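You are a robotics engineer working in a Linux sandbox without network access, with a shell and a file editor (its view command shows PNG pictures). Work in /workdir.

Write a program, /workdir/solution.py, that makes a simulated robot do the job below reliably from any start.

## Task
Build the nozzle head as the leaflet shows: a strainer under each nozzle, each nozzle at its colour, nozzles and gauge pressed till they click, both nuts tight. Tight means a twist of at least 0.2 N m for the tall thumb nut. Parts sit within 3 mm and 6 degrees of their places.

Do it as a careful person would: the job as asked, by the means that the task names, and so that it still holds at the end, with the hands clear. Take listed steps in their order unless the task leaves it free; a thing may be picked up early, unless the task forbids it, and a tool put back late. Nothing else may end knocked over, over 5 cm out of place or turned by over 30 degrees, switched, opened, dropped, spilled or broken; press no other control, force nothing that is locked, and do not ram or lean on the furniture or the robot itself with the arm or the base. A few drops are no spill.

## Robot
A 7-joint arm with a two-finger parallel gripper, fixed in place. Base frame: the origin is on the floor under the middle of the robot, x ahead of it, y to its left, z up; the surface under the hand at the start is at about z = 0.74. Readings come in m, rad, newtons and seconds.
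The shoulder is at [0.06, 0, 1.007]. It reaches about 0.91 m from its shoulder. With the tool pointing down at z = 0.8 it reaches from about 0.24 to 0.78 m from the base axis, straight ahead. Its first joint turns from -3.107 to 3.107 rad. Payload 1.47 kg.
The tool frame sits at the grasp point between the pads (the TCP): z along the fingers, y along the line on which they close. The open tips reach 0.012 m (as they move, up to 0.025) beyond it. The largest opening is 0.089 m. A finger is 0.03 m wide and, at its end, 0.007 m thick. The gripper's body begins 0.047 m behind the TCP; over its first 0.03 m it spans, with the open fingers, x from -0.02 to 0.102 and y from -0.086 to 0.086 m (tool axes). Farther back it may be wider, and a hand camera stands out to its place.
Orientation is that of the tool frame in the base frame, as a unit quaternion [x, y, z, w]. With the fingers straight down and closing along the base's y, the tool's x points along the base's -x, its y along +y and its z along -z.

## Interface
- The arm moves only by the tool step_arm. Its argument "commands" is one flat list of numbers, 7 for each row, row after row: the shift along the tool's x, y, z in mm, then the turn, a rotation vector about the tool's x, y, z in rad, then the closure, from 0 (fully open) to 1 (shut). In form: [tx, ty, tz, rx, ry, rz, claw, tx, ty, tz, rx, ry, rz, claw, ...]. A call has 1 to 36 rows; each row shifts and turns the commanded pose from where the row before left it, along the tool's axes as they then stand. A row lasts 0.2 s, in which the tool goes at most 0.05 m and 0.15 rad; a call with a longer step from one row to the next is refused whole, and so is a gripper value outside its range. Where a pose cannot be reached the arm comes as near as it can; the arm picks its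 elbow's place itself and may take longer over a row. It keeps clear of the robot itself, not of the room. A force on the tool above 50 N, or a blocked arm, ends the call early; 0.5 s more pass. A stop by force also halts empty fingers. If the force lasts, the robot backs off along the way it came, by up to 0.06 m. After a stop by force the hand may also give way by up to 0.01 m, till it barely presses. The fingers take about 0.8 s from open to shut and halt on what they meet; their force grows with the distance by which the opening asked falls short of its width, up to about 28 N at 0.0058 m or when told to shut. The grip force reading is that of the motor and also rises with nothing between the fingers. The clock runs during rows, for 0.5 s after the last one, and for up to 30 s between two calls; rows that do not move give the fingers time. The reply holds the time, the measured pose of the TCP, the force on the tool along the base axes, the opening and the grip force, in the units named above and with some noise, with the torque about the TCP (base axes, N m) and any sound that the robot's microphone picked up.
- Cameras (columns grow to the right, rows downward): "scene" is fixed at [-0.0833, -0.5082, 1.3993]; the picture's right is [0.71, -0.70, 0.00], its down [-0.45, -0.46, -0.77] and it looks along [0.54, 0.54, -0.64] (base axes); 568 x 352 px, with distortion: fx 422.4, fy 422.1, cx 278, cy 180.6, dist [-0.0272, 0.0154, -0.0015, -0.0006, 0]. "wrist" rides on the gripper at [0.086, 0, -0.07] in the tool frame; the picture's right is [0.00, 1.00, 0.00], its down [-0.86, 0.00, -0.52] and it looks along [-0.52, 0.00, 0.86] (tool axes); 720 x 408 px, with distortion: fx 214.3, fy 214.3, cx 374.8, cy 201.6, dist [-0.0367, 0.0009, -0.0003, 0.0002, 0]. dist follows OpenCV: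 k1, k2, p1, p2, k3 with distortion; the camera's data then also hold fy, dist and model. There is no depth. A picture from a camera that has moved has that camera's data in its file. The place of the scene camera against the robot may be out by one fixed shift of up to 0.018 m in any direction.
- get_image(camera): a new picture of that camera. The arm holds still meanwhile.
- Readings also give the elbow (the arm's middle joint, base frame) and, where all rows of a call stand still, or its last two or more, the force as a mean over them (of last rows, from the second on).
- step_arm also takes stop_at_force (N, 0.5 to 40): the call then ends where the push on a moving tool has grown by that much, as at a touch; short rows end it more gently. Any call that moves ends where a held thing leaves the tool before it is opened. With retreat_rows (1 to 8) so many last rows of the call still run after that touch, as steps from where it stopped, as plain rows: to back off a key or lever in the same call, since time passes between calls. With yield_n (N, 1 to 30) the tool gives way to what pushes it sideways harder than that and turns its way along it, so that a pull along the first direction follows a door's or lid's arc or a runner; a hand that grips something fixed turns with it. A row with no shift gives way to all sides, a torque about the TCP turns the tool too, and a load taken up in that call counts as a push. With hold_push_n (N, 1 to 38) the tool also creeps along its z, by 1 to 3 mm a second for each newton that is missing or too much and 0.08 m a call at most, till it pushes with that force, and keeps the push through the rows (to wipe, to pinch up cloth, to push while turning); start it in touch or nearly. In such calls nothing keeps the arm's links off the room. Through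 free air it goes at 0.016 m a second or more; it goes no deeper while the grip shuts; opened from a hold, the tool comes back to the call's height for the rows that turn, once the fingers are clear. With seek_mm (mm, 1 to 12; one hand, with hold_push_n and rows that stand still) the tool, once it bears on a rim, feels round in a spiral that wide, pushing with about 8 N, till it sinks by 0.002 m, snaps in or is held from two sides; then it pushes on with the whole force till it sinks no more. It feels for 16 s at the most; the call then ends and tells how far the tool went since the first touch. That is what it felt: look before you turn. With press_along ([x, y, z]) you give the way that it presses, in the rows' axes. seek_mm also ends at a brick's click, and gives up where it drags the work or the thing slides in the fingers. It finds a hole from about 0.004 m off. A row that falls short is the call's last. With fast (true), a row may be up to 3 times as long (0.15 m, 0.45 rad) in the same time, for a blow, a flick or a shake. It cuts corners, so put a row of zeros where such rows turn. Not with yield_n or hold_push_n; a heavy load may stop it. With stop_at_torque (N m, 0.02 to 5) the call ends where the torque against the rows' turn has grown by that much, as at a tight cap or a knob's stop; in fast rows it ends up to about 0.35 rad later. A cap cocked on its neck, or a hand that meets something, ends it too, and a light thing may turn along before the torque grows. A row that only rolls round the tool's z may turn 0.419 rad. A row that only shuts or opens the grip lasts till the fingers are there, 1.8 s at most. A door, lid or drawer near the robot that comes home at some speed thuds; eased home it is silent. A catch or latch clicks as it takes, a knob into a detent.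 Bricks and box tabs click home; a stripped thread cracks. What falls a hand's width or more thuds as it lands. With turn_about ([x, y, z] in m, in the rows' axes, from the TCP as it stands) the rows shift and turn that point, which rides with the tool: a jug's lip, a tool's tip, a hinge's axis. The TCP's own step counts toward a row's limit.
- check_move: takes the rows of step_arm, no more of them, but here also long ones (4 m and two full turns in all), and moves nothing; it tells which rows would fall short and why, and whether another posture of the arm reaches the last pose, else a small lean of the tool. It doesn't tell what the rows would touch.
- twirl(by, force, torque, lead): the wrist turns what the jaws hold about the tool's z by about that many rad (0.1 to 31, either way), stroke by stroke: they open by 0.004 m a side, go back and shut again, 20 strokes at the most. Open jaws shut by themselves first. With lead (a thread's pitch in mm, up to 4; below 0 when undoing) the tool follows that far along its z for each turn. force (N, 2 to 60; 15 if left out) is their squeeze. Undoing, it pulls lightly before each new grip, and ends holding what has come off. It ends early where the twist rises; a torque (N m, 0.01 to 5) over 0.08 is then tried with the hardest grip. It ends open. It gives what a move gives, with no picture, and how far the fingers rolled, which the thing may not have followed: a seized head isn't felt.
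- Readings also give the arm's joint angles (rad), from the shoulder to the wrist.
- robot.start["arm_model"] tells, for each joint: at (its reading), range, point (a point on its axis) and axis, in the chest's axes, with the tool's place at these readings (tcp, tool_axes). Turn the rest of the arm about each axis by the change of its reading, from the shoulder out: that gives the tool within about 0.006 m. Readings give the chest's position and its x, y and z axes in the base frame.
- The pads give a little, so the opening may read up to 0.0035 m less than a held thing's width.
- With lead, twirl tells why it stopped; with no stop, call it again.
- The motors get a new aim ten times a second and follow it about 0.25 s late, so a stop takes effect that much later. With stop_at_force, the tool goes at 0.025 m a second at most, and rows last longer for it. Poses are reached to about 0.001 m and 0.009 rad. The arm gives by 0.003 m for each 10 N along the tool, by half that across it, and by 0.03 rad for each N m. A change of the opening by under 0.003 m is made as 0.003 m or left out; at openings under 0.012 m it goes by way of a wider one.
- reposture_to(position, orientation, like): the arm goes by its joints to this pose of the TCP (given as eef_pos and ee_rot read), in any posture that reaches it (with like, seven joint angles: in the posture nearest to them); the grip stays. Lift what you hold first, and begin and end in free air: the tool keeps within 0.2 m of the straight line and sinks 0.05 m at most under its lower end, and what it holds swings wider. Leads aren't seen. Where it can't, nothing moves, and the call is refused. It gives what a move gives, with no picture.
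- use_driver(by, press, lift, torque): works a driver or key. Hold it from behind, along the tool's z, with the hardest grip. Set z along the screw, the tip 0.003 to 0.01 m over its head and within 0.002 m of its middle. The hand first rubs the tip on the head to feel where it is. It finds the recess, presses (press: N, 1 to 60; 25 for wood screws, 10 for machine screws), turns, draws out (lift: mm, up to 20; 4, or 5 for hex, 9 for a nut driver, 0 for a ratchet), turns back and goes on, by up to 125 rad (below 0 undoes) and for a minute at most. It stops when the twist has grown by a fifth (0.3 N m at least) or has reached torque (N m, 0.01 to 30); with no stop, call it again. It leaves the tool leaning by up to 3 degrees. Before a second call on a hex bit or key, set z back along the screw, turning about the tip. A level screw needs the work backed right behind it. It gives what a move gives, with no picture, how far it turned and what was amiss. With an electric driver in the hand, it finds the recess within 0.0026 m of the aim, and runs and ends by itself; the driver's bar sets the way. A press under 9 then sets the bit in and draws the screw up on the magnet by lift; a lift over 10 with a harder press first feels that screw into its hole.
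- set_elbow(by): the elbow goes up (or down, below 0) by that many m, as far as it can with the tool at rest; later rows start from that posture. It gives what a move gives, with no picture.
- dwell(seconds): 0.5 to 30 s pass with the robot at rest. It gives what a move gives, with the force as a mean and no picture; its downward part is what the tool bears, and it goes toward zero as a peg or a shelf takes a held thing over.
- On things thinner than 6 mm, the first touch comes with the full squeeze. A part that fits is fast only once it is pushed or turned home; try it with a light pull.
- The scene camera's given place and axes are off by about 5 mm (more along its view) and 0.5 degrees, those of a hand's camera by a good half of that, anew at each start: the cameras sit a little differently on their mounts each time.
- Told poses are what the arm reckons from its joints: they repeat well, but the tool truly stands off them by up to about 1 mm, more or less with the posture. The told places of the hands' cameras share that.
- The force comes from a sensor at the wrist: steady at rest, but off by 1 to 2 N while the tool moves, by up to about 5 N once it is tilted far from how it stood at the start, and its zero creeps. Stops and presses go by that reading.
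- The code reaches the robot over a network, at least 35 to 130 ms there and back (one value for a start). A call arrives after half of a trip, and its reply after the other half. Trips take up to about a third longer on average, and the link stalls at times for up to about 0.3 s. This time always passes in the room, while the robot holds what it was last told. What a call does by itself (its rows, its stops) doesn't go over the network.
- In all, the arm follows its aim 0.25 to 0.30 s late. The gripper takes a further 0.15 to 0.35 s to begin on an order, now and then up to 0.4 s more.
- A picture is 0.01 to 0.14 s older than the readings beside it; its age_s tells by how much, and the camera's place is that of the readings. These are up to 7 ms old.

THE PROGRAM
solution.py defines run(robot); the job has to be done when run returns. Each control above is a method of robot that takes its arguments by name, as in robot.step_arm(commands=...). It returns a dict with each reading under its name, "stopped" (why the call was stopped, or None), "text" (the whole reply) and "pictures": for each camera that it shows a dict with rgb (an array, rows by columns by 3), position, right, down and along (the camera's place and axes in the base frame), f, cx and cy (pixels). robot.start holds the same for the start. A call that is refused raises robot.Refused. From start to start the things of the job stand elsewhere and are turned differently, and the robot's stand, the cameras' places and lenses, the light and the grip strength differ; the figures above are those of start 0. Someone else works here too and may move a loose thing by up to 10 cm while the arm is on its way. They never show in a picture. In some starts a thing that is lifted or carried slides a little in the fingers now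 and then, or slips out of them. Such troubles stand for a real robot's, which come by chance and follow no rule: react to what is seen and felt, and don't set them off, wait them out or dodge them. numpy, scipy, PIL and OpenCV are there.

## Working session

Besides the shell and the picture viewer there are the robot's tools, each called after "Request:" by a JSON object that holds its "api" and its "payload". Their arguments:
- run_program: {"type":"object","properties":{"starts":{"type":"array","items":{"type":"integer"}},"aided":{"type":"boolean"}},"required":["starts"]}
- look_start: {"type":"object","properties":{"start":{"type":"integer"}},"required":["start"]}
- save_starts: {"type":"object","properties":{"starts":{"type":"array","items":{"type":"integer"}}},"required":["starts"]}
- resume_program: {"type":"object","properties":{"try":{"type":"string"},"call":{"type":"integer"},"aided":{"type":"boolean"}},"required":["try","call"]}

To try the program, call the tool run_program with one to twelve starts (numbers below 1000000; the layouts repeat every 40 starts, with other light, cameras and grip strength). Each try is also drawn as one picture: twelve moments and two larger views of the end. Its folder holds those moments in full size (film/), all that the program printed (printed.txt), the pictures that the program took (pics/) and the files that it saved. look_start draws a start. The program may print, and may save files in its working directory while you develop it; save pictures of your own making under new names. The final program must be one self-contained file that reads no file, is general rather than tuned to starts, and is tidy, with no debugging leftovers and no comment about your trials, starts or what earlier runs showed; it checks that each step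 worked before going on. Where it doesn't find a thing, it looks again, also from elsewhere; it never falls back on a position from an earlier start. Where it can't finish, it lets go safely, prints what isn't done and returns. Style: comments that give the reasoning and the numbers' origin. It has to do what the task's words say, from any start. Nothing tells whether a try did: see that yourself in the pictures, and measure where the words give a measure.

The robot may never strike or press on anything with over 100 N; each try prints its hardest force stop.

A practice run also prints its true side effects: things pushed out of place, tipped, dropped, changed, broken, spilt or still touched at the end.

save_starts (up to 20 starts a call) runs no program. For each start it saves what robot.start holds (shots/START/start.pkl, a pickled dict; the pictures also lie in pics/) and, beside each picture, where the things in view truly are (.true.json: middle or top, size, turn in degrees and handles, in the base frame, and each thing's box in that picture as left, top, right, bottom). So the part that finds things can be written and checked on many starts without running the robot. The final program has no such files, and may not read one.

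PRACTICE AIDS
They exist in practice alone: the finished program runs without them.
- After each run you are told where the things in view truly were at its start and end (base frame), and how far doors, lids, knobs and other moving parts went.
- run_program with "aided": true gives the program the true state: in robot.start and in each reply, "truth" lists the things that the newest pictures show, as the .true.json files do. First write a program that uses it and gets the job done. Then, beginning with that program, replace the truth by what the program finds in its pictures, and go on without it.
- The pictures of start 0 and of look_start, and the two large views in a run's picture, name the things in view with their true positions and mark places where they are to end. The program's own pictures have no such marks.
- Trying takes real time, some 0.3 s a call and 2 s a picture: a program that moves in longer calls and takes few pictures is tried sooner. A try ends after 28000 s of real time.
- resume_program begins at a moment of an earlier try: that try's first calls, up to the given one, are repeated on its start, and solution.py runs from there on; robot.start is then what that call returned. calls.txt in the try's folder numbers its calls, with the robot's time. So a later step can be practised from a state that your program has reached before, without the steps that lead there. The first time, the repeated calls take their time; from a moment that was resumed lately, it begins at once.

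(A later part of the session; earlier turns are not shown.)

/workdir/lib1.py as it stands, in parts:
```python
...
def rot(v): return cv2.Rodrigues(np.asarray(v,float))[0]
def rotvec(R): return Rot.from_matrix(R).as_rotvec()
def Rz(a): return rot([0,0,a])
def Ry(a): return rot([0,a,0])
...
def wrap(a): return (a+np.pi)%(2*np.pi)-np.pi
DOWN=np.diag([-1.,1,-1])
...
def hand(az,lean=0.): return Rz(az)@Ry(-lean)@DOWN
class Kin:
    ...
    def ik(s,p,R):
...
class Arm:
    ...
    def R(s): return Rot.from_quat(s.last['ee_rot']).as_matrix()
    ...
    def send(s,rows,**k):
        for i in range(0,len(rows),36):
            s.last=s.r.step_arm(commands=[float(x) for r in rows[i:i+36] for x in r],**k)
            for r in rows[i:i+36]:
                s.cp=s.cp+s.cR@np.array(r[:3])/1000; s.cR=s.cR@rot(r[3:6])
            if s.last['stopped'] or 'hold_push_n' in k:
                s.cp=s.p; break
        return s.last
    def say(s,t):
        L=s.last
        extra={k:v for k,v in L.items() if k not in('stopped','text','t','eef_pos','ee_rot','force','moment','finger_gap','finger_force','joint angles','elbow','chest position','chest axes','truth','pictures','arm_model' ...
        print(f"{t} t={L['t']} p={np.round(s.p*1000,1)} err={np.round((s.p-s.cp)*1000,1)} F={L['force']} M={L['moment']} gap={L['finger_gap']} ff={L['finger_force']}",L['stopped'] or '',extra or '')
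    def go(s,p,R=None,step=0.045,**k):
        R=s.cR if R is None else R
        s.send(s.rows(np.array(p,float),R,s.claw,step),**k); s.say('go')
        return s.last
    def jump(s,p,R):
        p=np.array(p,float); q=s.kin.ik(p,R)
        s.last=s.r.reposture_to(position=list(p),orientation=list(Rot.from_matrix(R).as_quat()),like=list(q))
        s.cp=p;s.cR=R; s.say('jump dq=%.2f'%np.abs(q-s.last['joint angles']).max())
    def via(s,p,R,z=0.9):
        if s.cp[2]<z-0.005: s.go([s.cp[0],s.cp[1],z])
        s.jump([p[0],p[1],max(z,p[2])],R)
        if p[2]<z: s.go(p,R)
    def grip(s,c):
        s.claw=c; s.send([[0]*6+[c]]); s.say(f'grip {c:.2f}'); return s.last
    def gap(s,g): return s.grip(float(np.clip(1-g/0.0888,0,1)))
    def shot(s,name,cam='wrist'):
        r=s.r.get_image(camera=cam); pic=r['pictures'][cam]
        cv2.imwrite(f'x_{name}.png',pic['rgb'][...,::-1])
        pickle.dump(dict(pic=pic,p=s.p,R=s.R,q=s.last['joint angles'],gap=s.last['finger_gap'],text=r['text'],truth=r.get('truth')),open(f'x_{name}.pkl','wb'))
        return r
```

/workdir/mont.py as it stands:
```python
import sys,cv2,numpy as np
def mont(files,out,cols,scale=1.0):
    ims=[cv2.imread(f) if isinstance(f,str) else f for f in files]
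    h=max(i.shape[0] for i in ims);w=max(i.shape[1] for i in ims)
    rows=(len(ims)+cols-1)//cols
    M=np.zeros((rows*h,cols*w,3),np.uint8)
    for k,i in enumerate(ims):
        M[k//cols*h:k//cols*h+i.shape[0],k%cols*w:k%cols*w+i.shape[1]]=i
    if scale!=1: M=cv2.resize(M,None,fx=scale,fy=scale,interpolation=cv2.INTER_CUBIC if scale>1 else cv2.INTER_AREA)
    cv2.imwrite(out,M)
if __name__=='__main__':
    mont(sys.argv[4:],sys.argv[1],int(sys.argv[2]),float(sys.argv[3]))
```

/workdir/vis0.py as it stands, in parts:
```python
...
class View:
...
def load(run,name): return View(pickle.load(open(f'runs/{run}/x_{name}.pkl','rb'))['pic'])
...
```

```bash
cd /workdir; cat > e2.py <<'E'
import sys; sys.path.insert(0,'/workdir')
import fit0
from vis0 import View
X=np.load('/workdir/cal0.npy'); View.cal=X[:6]
BO=np.array([X[6],X[7],0.74]); BY=X[8]; BR=Rz(BY)
def bar(x,z,y=0): return BO+BR@np.array([x,y,z])/1000
def tru(r,name,near=None):
    c=[t for t in r['truth'] if name in t['name']]
    if near is not None: c.sort(key=lambda t:np.linalg.norm(np.array(t['centre'])[:2]-near[:2]))
    t=c[0]; print('   truth',t['name'],t['centre'],t['yaw'],t['tilt'],'bar frame',np.round((t['centre']-BO)@BR*1000,1)); return t
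def run(robot):
    a=Arm(robot); Z=np.array([0,0,1.])
    az=BY+np.pi
    # strainer
    s=np.array([0.456,0.1753,0.766])
    a.gap(0.03)
    a.via(s+Z*(0.0252-0.010),hand(az+np.pi/2),0.87); a.gap(0.008); a.gap(0.03)
    a.go(a.cp+Z*0.02); a.go(a.cp,hand(az)); a.go(a.cp-Z*0.02); a.grip(1); 
    a.go(a.cp+Z*0.09); r=a.shot('s_held'); tru(r,'strainer',a.p)
    p=bar(-54,46+16+25.2)
    a.via(p+Z*0.005,hand(az),0.87); r=a.shot('s_over'); tru(r,'strainer',a.p)
    a.go(p-Z*0.015,step=0.003,stop_at_force=4); r=a.shot('s_in'); tru(r,'strainer',a.p)
    a.gap(0.02); a.go(a.cp+Z*0.04); r=a.shot('s_done'); tru(r,'strainer',a.p)
    # blue nozzle: heading 0, camera on tip side and down
    t=tru(robot.start,'blue'); c=np.array(t['centre']); h=np.radians(t['yaw'])
    N=Rz(h)@Ry(np.radians(98)); base=c-N[:,2]*0.0205; base[2]=0.7529
    f1=np.radians(20); R=hand(h+np.pi,f1)
    A=base+N[:,2]*0.0365; A[2]=0.7415
    p=A-R@[0.015,0,0.0252]
    a.gap(0.04); a.via(p-R[:,2]*0.03,R,0.88); a.shot('n_pre'); a.go(p,R,step=0.005,stop_at_force=5); a.grip(1); a.shot('n_grip')
    G=a.R.T@N; g=a.R.T@(base-a.p)
    a.go(a.cp+Z*0.12); r=a.shot('n_held'); tru(r,'blue')
    spot=np.array([0.45,0.21,0.74]); th=np.arctan2(spot[1],spot[0]-0.06)
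    R2=hand(th+np.pi/2,-np.radians(58)); N2=R2@G; print('axis',N2[:,2])
    res=np.arccos(N2[2,2]); p=spot+Z*(0.013*np.sin(res))-R2@g
    a.jump(p+Z*0.1,R2); print(a.last['joint angles']); a.go(p+Z*0.008); a.go(p-Z*0.004,step=0.002,stop_at_force=2); r=a.shot('n_touch'); tru(r,'blue'); a.shot('n_touch_s','scene')
    a.gap(0.04); r=a.shot('n_rel'); t=tru(r,'blue')
    a.go(a.cp-R2[:,2]*0.03); a.go(a.cp+Z*0.1)
    az=BY+np.pi
    c=np.array(t['centre']); c[2]=0.74
    a.via(c+Z*(0.008+0.0252+0.04),hand(az+np.pi/2),0.87); r=a.shot('n_up'); tru(r,'blue')
    a.go(a.cp-Z*0.04); a.gap(0.016); a.gap(0.04); a.go(a.cp+Z*0.04); a.go(a.cp,hand(az)); a.go(a.cp-Z*0.04); a.grip(1)
    p=bar(-54,46+8+25.2)
    a.via(p+Z*0.005,hand(az),0.88); r=a.shot('n_over'); tru(r,'blue')
    a.go(p-Z*0.01,step=0.002,stop_at_force=3); r=a.shot('n_on'); tru(r,'blue')
    for i in range(6):
        a.go(a.cp-Z*0.002)
        if a.last['force'][2]>30: break
    a.gap(0.04); a.go(a.cp+Z*0.05); r=a.shot('n_done'); tru(r,'blue')
E
cat lib1.py e2.py > solution.py
```

```text
(no output)
```

Request:
{"api": "run_program", "payload": {"starts": [0], "aided": true}}

```text
start 0: the program ran to its end; ended at 72 s after 63 calls; force stops 0; side effects: none; picture: runs/010_start0/film.png
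truly, at the start (base frame, m): manifold bar middle [0.42, -0.01, 0.776], turned -14.0 degrees; thimble strainer middle [0.425, 0.373, 0.753], turned -113.0 degrees; thimble strainer middle [0.615, 0.36, 0.753], turned 51.0 degrees; thimble strainer middle [0.456, 0.175, 0.753], turned 3.0 degrees; thimble strainer middle [0.594, 0.171, 0.761], turned -66.0 degrees; keeper plate middle [0.563, -0.22, 0.756], turned -114.0 degrees; green nozzle middle [0.325, 0.359, 0.751], turned 93.0 degrees; red nozzle middle [0.336, 0.447, 0.751], turned 160.0 degrees; blue nozzle middle [0.382, 0.12, 0.751], turned 0.0 degrees; yellow nozzle middle [0.365, 0.264, 0.751], turned -140.0 degrees; tall thumb nut middle [0.365, -0.16, 0.753], turned -152.0 degrees; tall thumb nut middle [0.443, -0.157, 0.753], turned -121.0 degrees; test gauge middle [0.309, -0.301, 0.76], turned -141.0 degrees; strainer block middle [0.568, 0.229, 0.748], turned -66.0 degrees; leaflet middle [0.782, 0.063, 0.873], turned -90.0 degrees
truly, at the end (base frame, m): manifold bar middle [0.42, -0.01, 0.776], turned -14.0 degrees; thimble strainer middle [0.425, 0.373, 0.753], turned -113.0 degrees; thimble strainer middle [0.594, 0.171, 0.761], turned -66.0 degrees; keeper plate middle [0.563, -0.22, 0.756], turned -114.0 degrees; green nozzle middle [0.325, 0.359, 0.751], turned 93.0 degrees; red nozzle middle [0.336, 0.447, 0.751], turned 160.0 degrees; blue nozzle middle [0.352, 0.008, 0.803], turned 121.0 degrees; yellow nozzle middle [0.365, 0.264, 0.751], turned -140.0 degrees; tall thumb nut middle [0.365, -0.16, 0.753], turned -152.0 degrees; tall thumb nut middle [0.443, -0.157, 0.753], turned -121.0 degrees; test gauge middle [0.309, -0.301, 0.76], turned -141.0 degrees; strainer block middle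 [0.568, 0.229, 0.748], turned -66.0 degrees; keeper plate rest middle [0.563, -0.22, 0.746], turned -114.0 degrees; gauge block middle [0.415, -0.31, 0.751], turned -90.0 degrees; leaflet middle [0.782, 0.063, 0.873], turned -90.0 degrees
, 0.1, 0.1] M=[-0.02, 0.02, 0.01] gap=0.04 ff=0.0  {'mean force': [0.06, 0.11, 0.05]}
go t=53.0 p=[448.4 215.2 813.8] err=[0.4 0.2 0.6] F=[0.1, 0.0, 0.5] M=[-0.01, 0.01, 0.0] gap=0.04 ff=0.1  
go t=56.0 p=[447.6 215.  813.4] err=[-0.4  0.   0.2] F=[0.1, 0.3, 0.4] M=[-0.05, 0.02, 0.01] gap=0.04 ff=0.0  
go t=56.9 p=[448.4 215.5 773.3] err=[0.4 0.5 0.1] F=[0.1, 0.2, -0.2] M=[-0.03, 0.02, 0.01] gap=0.04 ff=0.1  
grip 1.00 t=58.3 p=[448.  215.4 772.9] err=[ 0.   0.4 -0.3] F=[0.5, 0.1, 0.4] M=[-0.02, 0.08, 0.01] gap=0.02 ff=27.6  {'mean force': [0.48, 0.16, 0.26]}
go t=59.6 p=[447.6 214.5 879.4] err=[-0.4 -0.5 -0.6] F=[-0.2, 0.2, -0.2] M=[-0.03, -0.03, 0.0] gap=0.02 ff=27.5  
jump dq=0.00 t=61.3 p=[350.9   7.7 879.7] err=[-0.2 -0.  -0.3] F=[0.2, 0.2, -0.2] M=[-0.03, 0.04, 0.0] gap=0.02 ff=27.9  
go t=62.3 p=[350.9   7.5 824.1] err=[-0.2 -0.2 -0.1] F=[0.2, 0.1, 0.0] M=[-0.02, 0.03, 0.01] gap=0.02 ff=28.1  
   truth blue nozzle [0.351, 0.008, 0.812] 121.0 0 bar frame [-54.2   0.2  72. ]
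go t=64.3 p=[351.4   7.7 814.7] err=[0. 0. 0.] F=[0.0, 0.2, 1.0] M=[-0.05, 0.0, 0.01] gap=0.02 ff=27.5 stopped in row 7: the force on the tool changed by as much as was asked; the commanded pose now lies on the row's line, as far along as the tool got {'stopped in row 7': "the force on the tool changed by as much as was asked; the commanded pose now lies on the row's line, as far along as the tool got"}
   truth blue nozzle [0.351, 0.008, 0.803] 121.0 0 bar frame [-54.2   0.2  63. ]
go t=65.2 p=[351.7   7.8 814.7] err=[0.3 0.1 2. ] F=[-2.0, 0.3, 5.6] M=[-0.08, 0.04, 0.0] gap=0.02 ff=28.2  
go t=66.0 p=[351.7   7.8 814.7] err=[0.3 0.1 4. ] F=[-5.0, 0.1, 11.2] M=[-0.04, 0.08, 0.0] gap=0.02 ff=28.2  
go t=66.8 p=[351.8   7.8 814.6] err=[0.4 0.1 5.9] F=[-7.1, 0.2, 16.4] M=[-0.06, 0.17, 0.0] gap=0.02 ff=27.8  
go t=67.6 p=[352.2   7.5 813. ] err=[ 0.8 -0.2  6.3] F=[-7.2, -0.3, 17.7] M=[-0.09, 0.16, 0.02] gap=0.02 ff=28.3  
go t=68.5 p=[352.2   7.5 813. ] err=[ 0.8 -0.2  8.3] F=[-6.4, 0.0, 19.7] M=[-0.06, 0.24, -0.01] gap=0.02 ff=28.1  
go t=69.2 p=[352.3   7.5 813. ] err=[ 0.9 -0.2 10.3] F=[-8.9, 0.1, 25.2] M=[-0.08, 0.27, -0.01] gap=0.02 ff=28.0  
grip 0.55 t=70.9 p=[352.1   7.5 813. ] err=[ 0.7 -0.2 10.3] F=[0.3, 0.2, -0.1] M=[-0.03, 0.04, 0.0] gap=0.04 ff=0.0  {'mean force': [0.19, 0.14, 0.25]}
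go t=71.9 p=[351.2   7.2 852.7] err=[-0.2 -0.5  0. ] F=[0.2, 0.3, 0.2] M=[-0.05, 0.02, 0.0] gap=0.04 ff=0.1  
   truth blue nozzle [0.352, 0.008, 0.803] 121.0 0 bar frame [-53.2   0.5  63. ]
```

```bash
cd /workdir; D=$(ls -d runs/*|tail -1); echo $D; head -42 $D/printed.txt | sed 's/M=\[[^]]*\]//; s/stopped in row.*/STOP/; s/{.mean.*//; s/err=\[[^]]*\]//' | cut -c1-130; python3 - $D <<'E'
import cv2,glob,sys
from mont import mont
L=lambda k:cv2.imread(f'{sys.argv[1]}/x_{k}.png')[::-1,::-1].copy()
mont([L(k)[50:270,235:455] for k in 's_held s_over s_in s_done n_pre n_grip n_touch n_rel n_up n_over n_on n_done'.split()],'v/b.png',4,1.7)
E
```

```text
runs/010_start0
grip 0.66 t=1.6 p=[476.6 240.7 995. ]  F=[0.0, 0.0, 0.0]  gap=0.0296 ff=0.0  
jump dq=0.09 t=4.4 p=[456.1 174.8 869.5]  F=[0.0, 0.2, 0.1]  gap=0.0296 ff=0.0  
go t=5.4 p=[456.4 175.3 781.4]  F=[0.5, 0.1, 0.7]  gap=0.0296 ff=0.1  
grip 0.91 t=7.3 p=[455.9 175.2 781. ]  F=[0.3, 0.2, 0.3]  gap=0.012 ff=12.8  
grip 0.66 t=8.7 p=[455.9 175.2 781. ]  F=[0.2, 0.2, 0.3]  gap=0.03 ff=0.1  
go t=9.7 p=[455.8 175.1 801.6]  F=[0.0, 0.1, 0.4]  gap=0.03 ff=0.1  
go t=12.7 p=[455.9 175.9 801.6]  F=[0.1, 0.0, 0.2]  gap=0.03 ff=0.1  
go t=13.5 p=[455.8 175.3 781.4]  F=[0.3, 0.2, 0.4]  gap=0.03 ff=0.1  
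grip 1.00 t=15.1 p=[455.7 175.3 781.4]  F=[0.4, 0.2, 0.4]  gap=0.012 ff=27.8  
go t=16.1 p=[455.9 174.9 870.6]  F=[0.0, 0.6, -0.3]  gap=0.012 ff=28.1  
   truth thimble strainer [0.456, 0.175, 0.843] 2.0 1 bar frame [  6.7 187.9 103. ]
jump dq=0.00 t=17.6 p=[350.8   7.5 869.5]  F=[0.2, 0.3, 0.0]  gap=0.012 ff=28.2  
go t=18.4 p=[350.6   7.2 832.3]  F=[0.0, 0.0, -0.1]  gap=0.012 ff=28.2  
   truth thimble strainer [0.351, 0.007, 0.804] 2.0 1 bar frame [-53.9  -0.7  64. ]
go t=20.7 p=[351.4   7.5 815.4]  F=[0.5, -0.1, 0.7]  gap=0.012 ff=28.1 STOP
   truth thimble strainer [0.351, 0.008, 0.787] 2.0 1 bar frame [-54.2   0.2  47. ]
grip 0.77 t=22.5 p=[351.4   7.5 815.4]  F=[0.3, -0.2, 0.3]  gap=0.0196 ff=0.1  
go t=23.4 p=[350.8   7.4 855.3]  F=[0.3, 0.4, -0.2]  gap=0.0196 ff=0.0  
   truth thimble strainer [0.351, 0.008, 0.787] 2.0 0 bar frame [-54.2   0.2  47. ]
   truth blue nozzle [0.382, 0.12, 0.751] 0.0 98 bar frame [-51.6 116.4  11. ]
grip 0.55 t=24.9 p=[350.6   7.4 855.1]  F=[0.3, 0.2, 0.1]  gap=0.0396 ff=0.0  
go t=25.9 p=[351.2   7.5 880. ]  F=[-0.1, 0.0, 0.3]  gap=0.0396 ff=0.1  
jump dq=0.10 t=27.2 p=[402.7 120.3 879.9]  F=[0.4, 0.0, 0.3]  gap=0.0396 ff=0.0  
go t=28.3 p=[402.4 119.9 799.1]  F=[0.0, 0.1, 0.3]  gap=0.0396 ff=0.0  
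go t=30.1 p=[392.4 120.1 770.2]  F=[0.1, 0.3, 0.2]  gap=0.0396 ff=0.1  
grip 1.00 t=31.6 p=[392.4 120.  770.1]  F=[0.1, 0.1, 0.3]  gap=0.02 ff=27.9  
go t=32.8 p=[392.  119.8 890.7]  F=[0.6, 0.1, 0.2]  gap=0.02 ff=27.3  
   truth blue nozzle [0.381, 0.121, 0.872] -23.0 98 bar frame [-52.8 117.1 132. ]
axis [ 0.16626812 -0.30035223  0.93922492]
jump dq=0.01 t=36.5 p=[445.7 218.9 878.4]  F=[0.2, -0.2, -0.2]  gap=0.02 ff=27.7  
[0.93, 0.36, 0.003, 2.049, -0.887, 1.421, 2.48]
go t=37.7 p=[445.8 219.6 785.5]  F=[0.9, 0.2, -0.2]  gap=0.02 ff=27.9  
go t=39.6 p=[445.6 219.3 778.1]  F=[0.3, 0.0, 0.8]  gap=0.02 ff=27.5 STOP
   truth blue nozzle [0.453, 0.205, 0.764] 122.0 20 bar frame [ -3.5 216.2  24. ]
grip 0.55 t=41.0 p=[445.6 219.3 778.1]  F=[0.6, -0.1, 0.2]  gap=0.0404 ff=0.0  
   truth blue nozzle [0.448, 0.215, 0.761] 121.0 0 bar frame [-10.8 224.7  21. ]
go t=41.9 p=[433.3 240.7 794.5]  F=[0.3, -0.5, -0.3]  gap=0.04 ff=0.1  
go t=43.1 p=[432.5 241.6 894.5]  F=[0.4, 0.3, -0.2]  gap=0.0404 ff=0.0  
jump dq=0.09 t=47.5 p=[448.3 214.8 870.5]  F=[0.4, 0.0, 0.1]  gap=0.0404 ff=0.1  
go t=48.6 p=[448.1 215.  813.3]  F=[0.1, -0.2, 0.2]  gap=0.0404 ff=0.1  
   truth blue nozzle [0.448, 0.215, 0.761] 121.0 0 bar frame [-10.8 224.7  21. ]
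go t=49.4 p=[448.4 215.  773.2]  F=[0.5, 0.1, 0.1]  gap=0.0404 ff=0.0  
```

View /workdir/v/b.png

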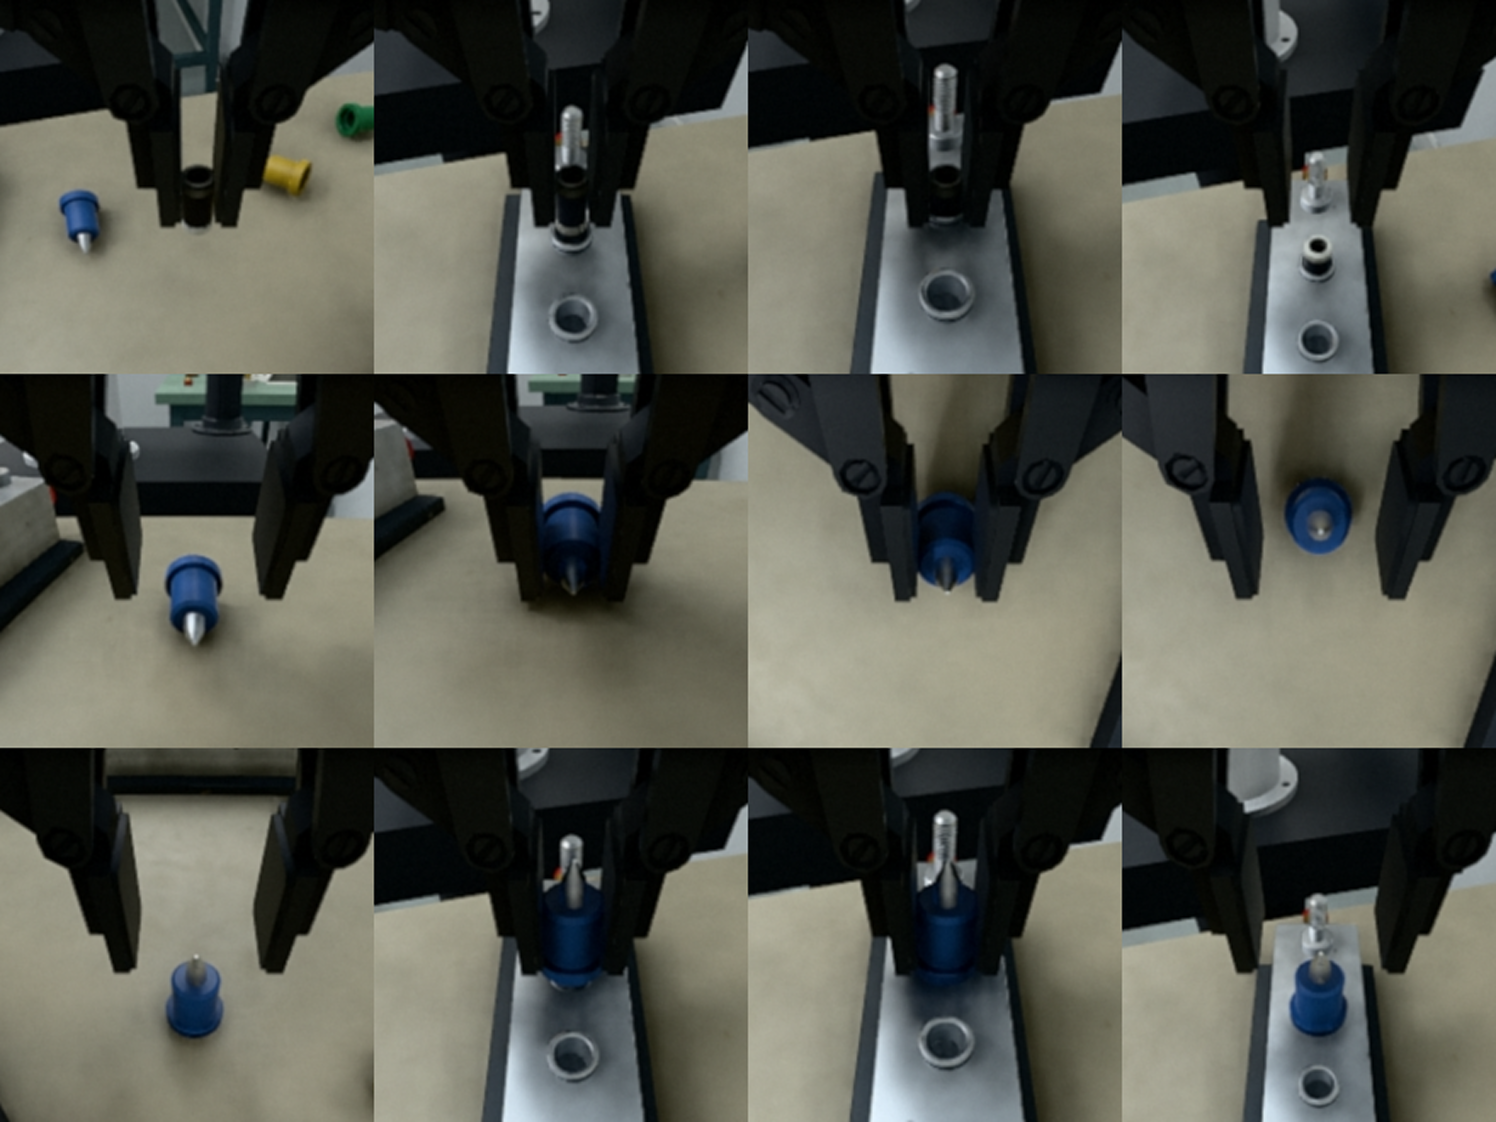

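```bash
cd /workdir; python3 - <<'E'
s=open('lib1.py').read()
a=s.index("        extra={k:v"); b=s.index("    def go(")
s=s[:a]+'''        skip=('t:','eef_pos','ee_rot','force:','moment','finger_','joint','elbow','chest','mean force','truth','stopped in row')
        extra=' / '.join(l for l in L['text'].split('\\n') if not l.startswith(skip))
        if not s.quiet or extra: print(f"{t} t={L['t']} p={np.round(s.p*1000,1)} e={np.round((s.p-s.cp)*1000,1)} F={L['force']} Mz={L['moment'][2]} gap={L['finger_gap']} ff={L['finger_force']}",'STOP' if L['stopped'] else '',extra)
    quiet=True
'''+s[b:]
open('lib1.py','w').write(s)
s=open('e2.py').read()
s=s[:s.index('def run')]+'''
Z=np.array([0,0,1.]); az=BY+np.pi
def centre(a,p,w,az):
    a.gap(w+0.02); a.via(p,hand(az+np.pi/2),0.87); a.gap(w-0.004); a.gap(w+0.02)
    a.go(a.cp+Z*0.035); a.go(a.cp,hand(az)); a.go(a.cp-Z*0.035); a.grip(1)
def strainer(a,t,x):
    s=np.array(t['centre'])+Z*0.013
    centre(a,s+Z*(0.0252-0.010),0.012,az)
    p=bar(x,46+16+25.2)
    a.via(p+Z*0.005,hand(az),0.87); a.go(p-Z*0.015,step=0.003,stop_at_force=4); a.say('') ; print('strainer at',a.p[2])
    a.gap(0.02); a.go(a.cp+Z*0.04)
def nozzle(a,name,x,mode):
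    t=tru(a.r.start,name); c=np.array(t['centre']); h=np.radians(t['yaw'])
    N=Rz(h)@Ry(np.radians(98)); base=c-N[:,2]*0.0205; base[2]=0.7529
    f1=np.radians(20); R=hand(h+np.pi,f1)
    A=base+N[:,2]*0.0365; A[2]=0.7415
    p=A-R@[0.015,0,0.0252]
    a.gap(0.04); a.via(p-R[:,2]*0.03,R,0.88); a.go(p,R,step=0.005,stop_at_force=5); a.grip(1)
    G=a.R.T@N; g=a.R.T@(base-a.p)
    a.go(a.cp+Z*0.12)
    spot=np.array([0.45,0.21,0.74]); th=np.arctan2(spot[1],spot[0]-0.06)
    R2=hand(th+np.pi/2,-np.radians(58)); N2=R2@G
    res=np.arccos(N2[2,2]); p=spot+Z*(0.013*np.sin(res))-R2@g
    a.jump(p+Z*0.1,R2); a.go(p+Z*0.008); a.go(p-Z*0.004,step=0.002,stop_at_force=2)
    a.gap(0.04); r=a.shot('n_rel'); t=tru(r,name)
    a.go(a.cp-R2[:,2]*0.03); a.go(a.cp+Z*0.1)
    c=np.array(t['centre']); c[2]=0.74
    centre(a,c+Z*(0.0065+0.0252),0.02,az)
    p=bar(x,46+6.5+25.2)
    a.via(p+Z*0.018,hand(az),0.88); a.quiet=False
    a.go(p-Z*0.01,step=0.002,stop_at_force=3)
    if mode==0:
      for i in range(8):
        a.go(a.cp-Z*0.002)
        if a.last['force'][2]>34: break
    else:
        a.send([[0]*6+[1]]*15,hold_push_n=30); a.say('push')
    a.gap(0.04); a.quiet=True; a.go(a.cp+Z*0.05); r=a.shot('n_done'); tru(r,name)
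def run(robot):
    a=Arm(robot)
    for t,x in zip([t for t in robot.start['truth'] if 'thimble' in t['name']],(-54,-18,18,54)): strainer(a,t,x)
    for n,x,m in (('blue',18,0),('yellow',54,1),('green',-54,0),('red',-18,1)): nozzle(a,n,x,m)
'''
open('e2.py','w').write(s)
E
cat lib1.py e2.py > solution.py
```

```text
(no output)
```

Request:
{"api": "run_program", "payload": {"starts": [0], "aided": true}}

```text
start 0: the program crashed; ended at 153 s after 109 calls; force stops 0; side effects: nh yellow is still touched; picture: runs/011_start0/film.png
truly, at the start (base frame, m): manifold bar middle [0.42, -0.01, 0.776], turned -14.0 degrees; thimble strainer middle [0.425, 0.373, 0.753], turned -113.0 degrees; thimble strainer middle [0.615, 0.36, 0.753], turned 51.0 degrees; thimble strainer middle [0.456, 0.175, 0.753], turned 3.0 degrees; thimble strainer middle [0.594, 0.171, 0.761], turned -66.0 degrees; keeper plate middle [0.563, -0.22, 0.756], turned -114.0 degrees; green nozzle middle [0.325, 0.359, 0.751], turned 93.0 degrees; red nozzle middle [0.336, 0.447, 0.751], turned 160.0 degrees; blue nozzle middle [0.382, 0.12, 0.751], turned 0.0 degrees; yellow nozzle middle [0.365, 0.264, 0.751], turned -140.0 degrees; tall thumb nut middle [0.365, -0.16, 0.753], turned -152.0 degrees; tall thumb nut middle [0.443, -0.157, 0.753], turned -121.0 degrees; test gauge middle [0.309, -0.301, 0.76], turned -141.0 degrees; strainer block middle [0.568, 0.229, 0.748], turned -66.0 degrees; leaflet middle [0.782, 0.063, 0.873], turned -90.0 degrees
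truly, at the end (base frame, m): manifold bar middle [0.42, -0.01, 0.776], turned -14.0 degrees; thimble strainer middle [0.352, 0.008, 0.787], turned -115.0 degrees; thimble strainer middle [0.386, -0.001, 0.787], turned 31.0 degrees; thimble strainer middle [0.456, -0.019, 0.787], turned -66.0 degrees; keeper plate middle [0.563, -0.22, 0.756], turned -114.0 degrees; green nozzle middle [0.325, 0.359, 0.751], turned 93.0 degrees; red nozzle middle [0.336, 0.447, 0.751], turned 160.0 degrees; blue nozzle middle [0.421, -0.01, 0.803], turned 121.0 degrees; yellow nozzle middle [0.365, 0.264, 0.871], turned -139.0 degrees; tall thumb nut middle [0.365, -0.16, 0.753], turned -152.0 degrees; tall thumb nut middle [0.443, -0.157, 0.753], turned -121.0 degrees; test gauge middle [0.309, -0.301, 0.76], turned -141.0 degrees; strainer block middle [0.567, 0.228, 0.748], turned -66.0 degrees
 at 0.817
strainer at 0.8157
strainer at 0.8155
strainer at 0.815
   truth blue nozzle [0.382, 0.12, 0.751] 0.0 98 bar frame [-51.6 116.4  11. ]
   truth blue nozzle [0.448, 0.214, 0.761] 121.0 0 bar frame [-10.6 223.7  21. ]
go t=132.0 p=[420.9 -10.1 819.3] e=[0. 0. 0.] F=[0.3, 0.1, 1.1] Mz=0.0 gap=0.02 ff=27.5 STOP 
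go t=132.8 p=[421.  -10.1 819. ] e=[0.1 0.  1.7] F=[-1.3, 0.1, 4.3] Mz=0.0 gap=0.02 ff=28.0  
go t=133.6 p=[421.1 -10.2 818.1] e=[ 0.2 -0.1  2.8] F=[-3.3, 0.3, 8.6] Mz=0.0 gap=0.02 ff=28.1  
go t=134.4 p=[421.2 -10.1 817.1] e=[0.3 0.  3.8] F=[-4.1, 0.3, 9.9] Mz=0.0 gap=0.02 ff=28.3  
go t=135.2 p=[421.2 -10.2 816.3] e=[ 0.3 -0.1  5. ] F=[-5.5, 0.2, 12.9] Mz=-0.01 gap=0.02 ff=27.8  
go t=136.0 p=[421.4 -10.1 813.9] e=[0.5 0.  4.6] F=[-4.2, 0.1, 11.2] Mz=0.0 gap=0.02 ff=28.0  heard: snap
go t=136.8 p=[421.9 -10.3 813.3] e=[ 1.  -0.2  6. ] F=[-4.8, -1.1, 15.0] Mz=0.0 gap=0.02 ff=27.6  
go t=137.8 p=[422.  -10.3 813.1] e=[ 1.1 -0.2  7.8] F=[-5.8, 0.6, 18.5] Mz=-0.17 gap=0.02 ff=28.0  
go t=138.6 p=[422.  -10.3 813.1] e=[ 1.1 -0.2  9.8] F=[-7.9, 0.6, 23.3] Mz=-0.09 gap=0.02 ff=28.7  
grip 0.55 t=140.3 p=[421.9 -10.3 813. ] e=[ 1.  -0.2  9.7] F=[0.1, 0.2, 0.2] Mz=0.0 gap=0.04 ff=0.1  
   truth blue nozzle [0.421, -0.01, 0.803] 121.0 0 bar frame [18.1 -0.1 63. ]
   truth yellow nozzle [0.365, 0.264, 0.751] -140.0 98 bar frame [-103.3  251.8   11. ]
Traceback (most recent call last):
  File "solution.py", line 137, in run
    for n,x,m in (('blue',18,0),('yellow',54,1),('green',-54,0),('red',-18,1)): nozzle(a,n,x,m)
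                                                                                ~~~~~~^^^^^^^^^
  File "solution.py", line 119, in nozzle
    a.jump(p+Z*0.1,R2); a.go(p+Z*0.008); a.go(p-Z*0.004,step=0.002,stop_at_force=2)
    ~~~~~~^^^^^^^^^^^^
  File "solution.py", line 72, in jump
    s.last=s.r.reposture_to(position=list(p),orientation=list(Rot.from_matrix(R).as_quat()),like=list(q))
           ~~~~~~~~~~~~~~~~^^^^^^^^^^^^^^^^^^^^^^^^^^^^^^^^^^^^^^^^^^^^^^^^^^^^^^^^^^^^^^^^^^^^^^^^^^^^^^
Refused: it found no way there; nothing moved
```

```bash
cd /workdir; D=$(ls -d runs/*|tail -1); echo $D; head -34 $D/printed.txt | cut -c1-170; tail -1 $D/calls.txt
```

```text
runs/011_start0
strainer at 0.817
strainer at 0.8157
strainer at 0.8155
strainer at 0.815
   truth blue nozzle [0.382, 0.12, 0.751] 0.0 98 bar frame [-51.6 116.4  11. ]
   truth blue nozzle [0.448, 0.214, 0.761] 121.0 0 bar frame [-10.6 223.7  21. ]
go t=132.0 p=[420.9 -10.1 819.3] e=[0. 0. 0.] F=[0.3, 0.1, 1.1] Mz=0.0 gap=0.02 ff=27.5 STOP 
go t=132.8 p=[421.  -10.1 819. ] e=[0.1 0.  1.7] F=[-1.3, 0.1, 4.3] Mz=0.0 gap=0.02 ff=28.0  
go t=133.6 p=[421.1 -10.2 818.1] e=[ 0.2 -0.1  2.8] F=[-3.3, 0.3, 8.6] Mz=0.0 gap=0.02 ff=28.1  
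go t=134.4 p=[421.2 -10.1 817.1] e=[0.3 0.  3.8] F=[-4.1, 0.3, 9.9] Mz=0.0 gap=0.02 ff=28.3  
go t=135.2 p=[421.2 -10.2 816.3] e=[ 0.3 -0.1  5. ] F=[-5.5, 0.2, 12.9] Mz=-0.01 gap=0.02 ff=27.8  
go t=136.0 p=[421.4 -10.1 813.9] e=[0.5 0.  4.6] F=[-4.2, 0.1, 11.2] Mz=0.0 gap=0.02 ff=28.0  heard: snap
go t=136.8 p=[421.9 -10.3 813.3] e=[ 1.  -0.2  6. ] F=[-4.8, -1.1, 15.0] Mz=0.0 gap=0.02 ff=27.6  
go t=137.8 p=[422.  -10.3 813.1] e=[ 1.1 -0.2  7.8] F=[-5.8, 0.6, 18.5] Mz=-0.17 gap=0.02 ff=28.0  
go t=138.6 p=[422.  -10.3 813.1] e=[ 1.1 -0.2  9.8] F=[-7.9, 0.6, 23.3] Mz=-0.09 gap=0.02 ff=28.7  
grip 0.55 t=140.3 p=[421.9 -10.3 813. ] e=[ 1.  -0.2  9.7] F=[0.1, 0.2, 0.2] Mz=0.0 gap=0.04 ff=0.1  
   truth blue nozzle [0.421, -0.01, 0.803] 121.0 0 bar frame [18.1 -0.1 63. ]
   truth yellow nozzle [0.365, 0.264, 0.751] -140.0 98 bar frame [-103.3  251.8   11. ]
Traceback (most recent call last):
  File "solution.py", line 137, in run
    for n,x,m in (('blue',18,0),('yellow',54,1),('green',-54,0),('red',-18,1)): nozzle(a,n,x,m)
                                                                                ~~~~~~^^^^^^^^^
  File "solution.py", line 119, in nozzle
    a.jump(p+Z*0.1,R2); a.go(p+Z*0.008); a.go(p-Z*0.004,step=0.002,stop_at_force=2)
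    ~~~~~~^^^^^^^^^^^^
  File "solution.py", line 72, in jump
    s.last=s.r.reposture_to(position=list(p),orientation=list(Rot.from_matrix(R).as_quat()),like=list(q))
           ~~~~~~~~~~~~~~~~^^^^^^^^^^^^^^^^^^^^^^^^^^^^^^^^^^^^^^^^^^^^^^^^^^^^^^^^^^^^^^^^^^^^^^^^^^^^^^
108 153.0 s step_arm
```

```bash
cd /workdir
python3 - <<'E'
s=open('lib1.py').read()
a=s.index("    def jump("); b=s.index("    def via(")
s=s[:a]+'''    def coords(s,p,R):
        th=np.arctan2(p[1],p[0]-0.06); L=Rz(-th)@R; z=L[:,2]
        ax=np.cross([0,0,-1.],z); n=np.linalg.norm(ax); t=ax/max(n,1e-9)*np.arctan2(n,-z[2])
        F=rot(-t)@L@DOWN
        return np.array([th,np.hypot(p[0]-.06,p[1]),p[2],t[0],t[1],wrap(np.arctan2(F[1,0],F[0,0])-np.pi)])
    def unco(s,c):
        return np.array([.06+c[1]*np.cos(c[0]),c[1]*np.sin(c[0]),c[2]]),Rz(c[0])@rot([c[3],c[4],0])@hand(c[5]+np.pi)
    def jump(s,p,R):
        a=s.coords(s.cp,s.cR); b=s.coords(p,R); d=b-a
        n=int(max(np.linalg.norm([d[0]*max(a[1],b[1]),d[1],d[2]])/0.045,(np.hypot(d[3],d[4])+abs(d[0]+d[5]))/0.14))+1
        rows=[];p0,R0=s.cp,s.cR
        for i in range(1,n+1):
            p1,R1=s.unco(a+d*i/n); rows.append(list(R0.T@(p1-p0)*1000)+list(rotvec(R0.T@R1))+[s.claw]); p0,R0=p1,R1
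        s.send(rows); s.say('jump'); q=s.kin.ik(s.cp,s.cR)
        if np.linalg.norm(s.p-s.cp)>0.003 or abs(s.last['joint angles'][2])>0.4: print('   q',s.last['joint angles'],np.round(q,2),np.round((s.p-s.cp)*1000,1))
'''+s[b:]
open('lib1.py','w').write(s)
s=open('e2.py').read()
s+='''
    plate(a)
    for xy,x in (((0.365,-0.16),-94),((0.443,-0.157),94)): nut(a,xy,x)
    gauge(a)
def plate(a):
    a.gap(0.06); c=np.array([0.563,-0.22,0.7535]); h=np.radians(-114)
    a.via(c+Z*0.0245,hand(h),0.87); a.grip(1); a.quiet=False; a.go(a.cp+Z*0.1); tru(a.shot('p_held'),'keeper plate')
    a.via(bar(0,88+1.5+24.5),hand(az),0.9); tru(a.shot('p_over'),'keeper plate')
    a.go(bar(0,45+1.5+24.5),step=0.002,stop_at_force=4); tru(a.shot('p_on'),'keeper plate')
    a.gap(0.05); a.quiet=True; a.go(a.cp+Z*0.06); tru(a.shot('p_done'),'keeper plate')
def nut(a,xy,x):
    centre(a,np.array([*xy,0.74+0.014+0.025]),0.026,az)
    a.via(bar(x,73+14+25+4),hand(az),0.9); a.quiet=False
    a.go(bar(x,56+14+25),step=0.002,stop_at_force=3); tru(a.shot('t_on'),'nut',a.p)
    for i in range(4):
        a.last=a.r.twirl(by=25,force=15,torque=0.3,lead=1.25); a.cp,a.cR=a.p,a.R; a.claw=1-a.last['finger_gap']/0.0888; a.say('twirl'); print(a.last['joint angles']); tru(a.shot('t_tw'),'nut',a.p)
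        if a.last['stopped'] or 'twist' in a.last['text']: break
    a.quiet=True; a.gap(0.04); a.go(a.cp+Z*0.05)
def gauge(a):
    centre(a,np.array([0.309,-0.301,0.74+0.022+0.024]),0.040,az)
    p=bar(146,59+22+24)
    a.via(p+Z*0.005,hand(az),0.9); a.quiet=False
    a.go(p-Z*0.02,step=0.002,stop_at_force=3); tru(a.shot('g_on'),'test gauge')
    for i in range(10):
        a.go(a.cp-Z*0.002)
        if a.last['force'][2]>30: break
    a.gap(0.06); a.quiet=True; a.go(a.cp+Z*0.07); tru(a.shot('g_done'),'test gauge')
'''
open('e2.py','w').write(s)
E
cat lib1.py e2.py > solution.py
```

```text
(no output)
```

Request:
{"api": "run_program", "payload": {"starts": [0], "aided": true}}

```text
start 0: the program crashed; ended at 267 s after 177 calls; force stops 5, the hardest at 66 N; side effects: none; picture: runs/012_start0/film.png
truly, at the start (base frame, m): manifold bar middle [0.42, -0.01, 0.776], turned -14.0 degrees; thimble strainer middle [0.425, 0.373, 0.753], turned -113.0 degrees; thimble strainer middle [0.615, 0.36, 0.753], turned 51.0 degrees; thimble strainer middle [0.456, 0.175, 0.753], turned 3.0 degrees; thimble strainer middle [0.594, 0.171, 0.761], turned -66.0 degrees; keeper plate middle [0.563, -0.22, 0.756], turned -114.0 degrees; green nozzle middle [0.325, 0.359, 0.751], turned 93.0 degrees; red nozzle middle [0.336, 0.447, 0.751], turned 160.0 degrees; blue nozzle middle [0.382, 0.12, 0.751], turned 0.0 degrees; yellow nozzle middle [0.365, 0.264, 0.751], turned -140.0 degrees; tall thumb nut middle [0.365, -0.16, 0.753], turned -152.0 degrees; tall thumb nut middle [0.443, -0.157, 0.753], turned -121.0 degrees; test gauge middle [0.309, -0.301, 0.76], turned -141.0 degrees; strainer block middle [0.568, 0.229, 0.748], turned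 -66.0 degrees; leaflet middle [0.782, 0.063, 0.873], turned -90.0 degrees
truly, at the end (base frame, m): manifold bar middle [0.422, -0.008, 0.776], turned -15.0 degrees; thimble strainer middle [0.354, 0.01, 0.787], turned -112.0 degrees; thimble strainer middle [0.389, 0.001, 0.787], turned 49.0 degrees; thimble strainer middle [0.423, -0.009, 0.787], turned 0.0 degrees; thimble strainer middle [0.458, -0.018, 0.787], turned -68.0 degrees; keeper plate middle [0.563, -0.22, 0.756], turned -114.0 degrees; blue nozzle middle [0.32, 0.067, 0.752], turned -12.0 degrees; yellow nozzle middle [0.367, 0.264, 0.751], turned -83.0 degrees; tall thumb nut middle [0.365, -0.16, 0.753], turned -152.0 degrees; tall thumb nut middle [0.443, -0.157, 0.753], turned -121.0 degrees; test gauge middle [0.309, -0.301, 0.76], turned -141.0 degrees; o-ring carton middle [0.88, 0.56, 0.766], turned -90.0 degrees; ferrule carton middle [0.88, 0.45, 0.766], turned -90.0 degrees; blanking cap carton middle [0.88, 0.34, 0.766], turned -90.0 degrees; strainer block middle [0.567, 0.228, 0.748], turned -66.0 degrees
d 0.017 rad) / hardest press of base, trunk or arm so far: 56 N / stops so far: 7, the hardest at 66 N
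go t=258.4 p=[542.1 238.7 797.4] e=[ 215.8 -211.8   27.1] F=[0.1, 0.0, 0.3] Mz=0.02 gap=0.04 ff=0.1  hardest press of base, trunk or arm so far: 56 N / stops so far: 7, the hardest at 66 N
grip 1.00 t=260.0 p=[541.3 239.5 797.6] e=[ 215.  -211.    27.3] F=[0.1, 0.0, 0.2] Mz=0.01 gap=0.0 ff=23.2  hardest press of base, trunk or arm so far: 56 N / stops so far: 7, the hardest at 66 N
go t=261.2 p=[544.7 282.8 909.1] e=[ 218.4 -167.7   18.8] F=[0.3, 0.4, 0.3] Mz=0.0 gap=0.0 ff=23.1  hardest press of base, trunk or arm so far: 56 N / stops so far: 7, the hardest at 66 N
jump t=267.0 p=[647.9 557.  854.9] e=[0. 0. 0.] F=[-0.3, -0.5, -0.6] Mz=0.05 gap=0.01 ff=0.8 STOP hardest press of base, trunk or arm so far: 56 N / stops so far: 8, the hardest at 66 N
Traceback (most recent call last):
  File "solution.py", line 148, in run
    for n,x,m in (('blue',18,0),('yellow',54,1),('green',-54,0),('red',-18,1)): nozzle(a,n,x,m)
                                                                                ~~~~~~^^^^^^^^^
  File "solution.py", line 130, in nozzle
    a.jump(p+Z*0.1,R2); a.go(p+Z*0.008); a.go(p-Z*0.004,step=0.002,stop_at_force=2)
    ~~~~~~^^^^^^^^^^^^
  File "solution.py", line 84, in jump
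    if np.linalg.norm(s.p-s.cp)>0.003 or abs(s.last['joint angles'][2])>0.4: print('   q',s.last['joint angles'],np.round(q,2),np.round((s.p-s.cp)*1000,1))
                                                                                                                 ~~~~~~~~^^^^^
TypeError: unsupported operand type(s) for *: 'NoneType' and 'float'
```

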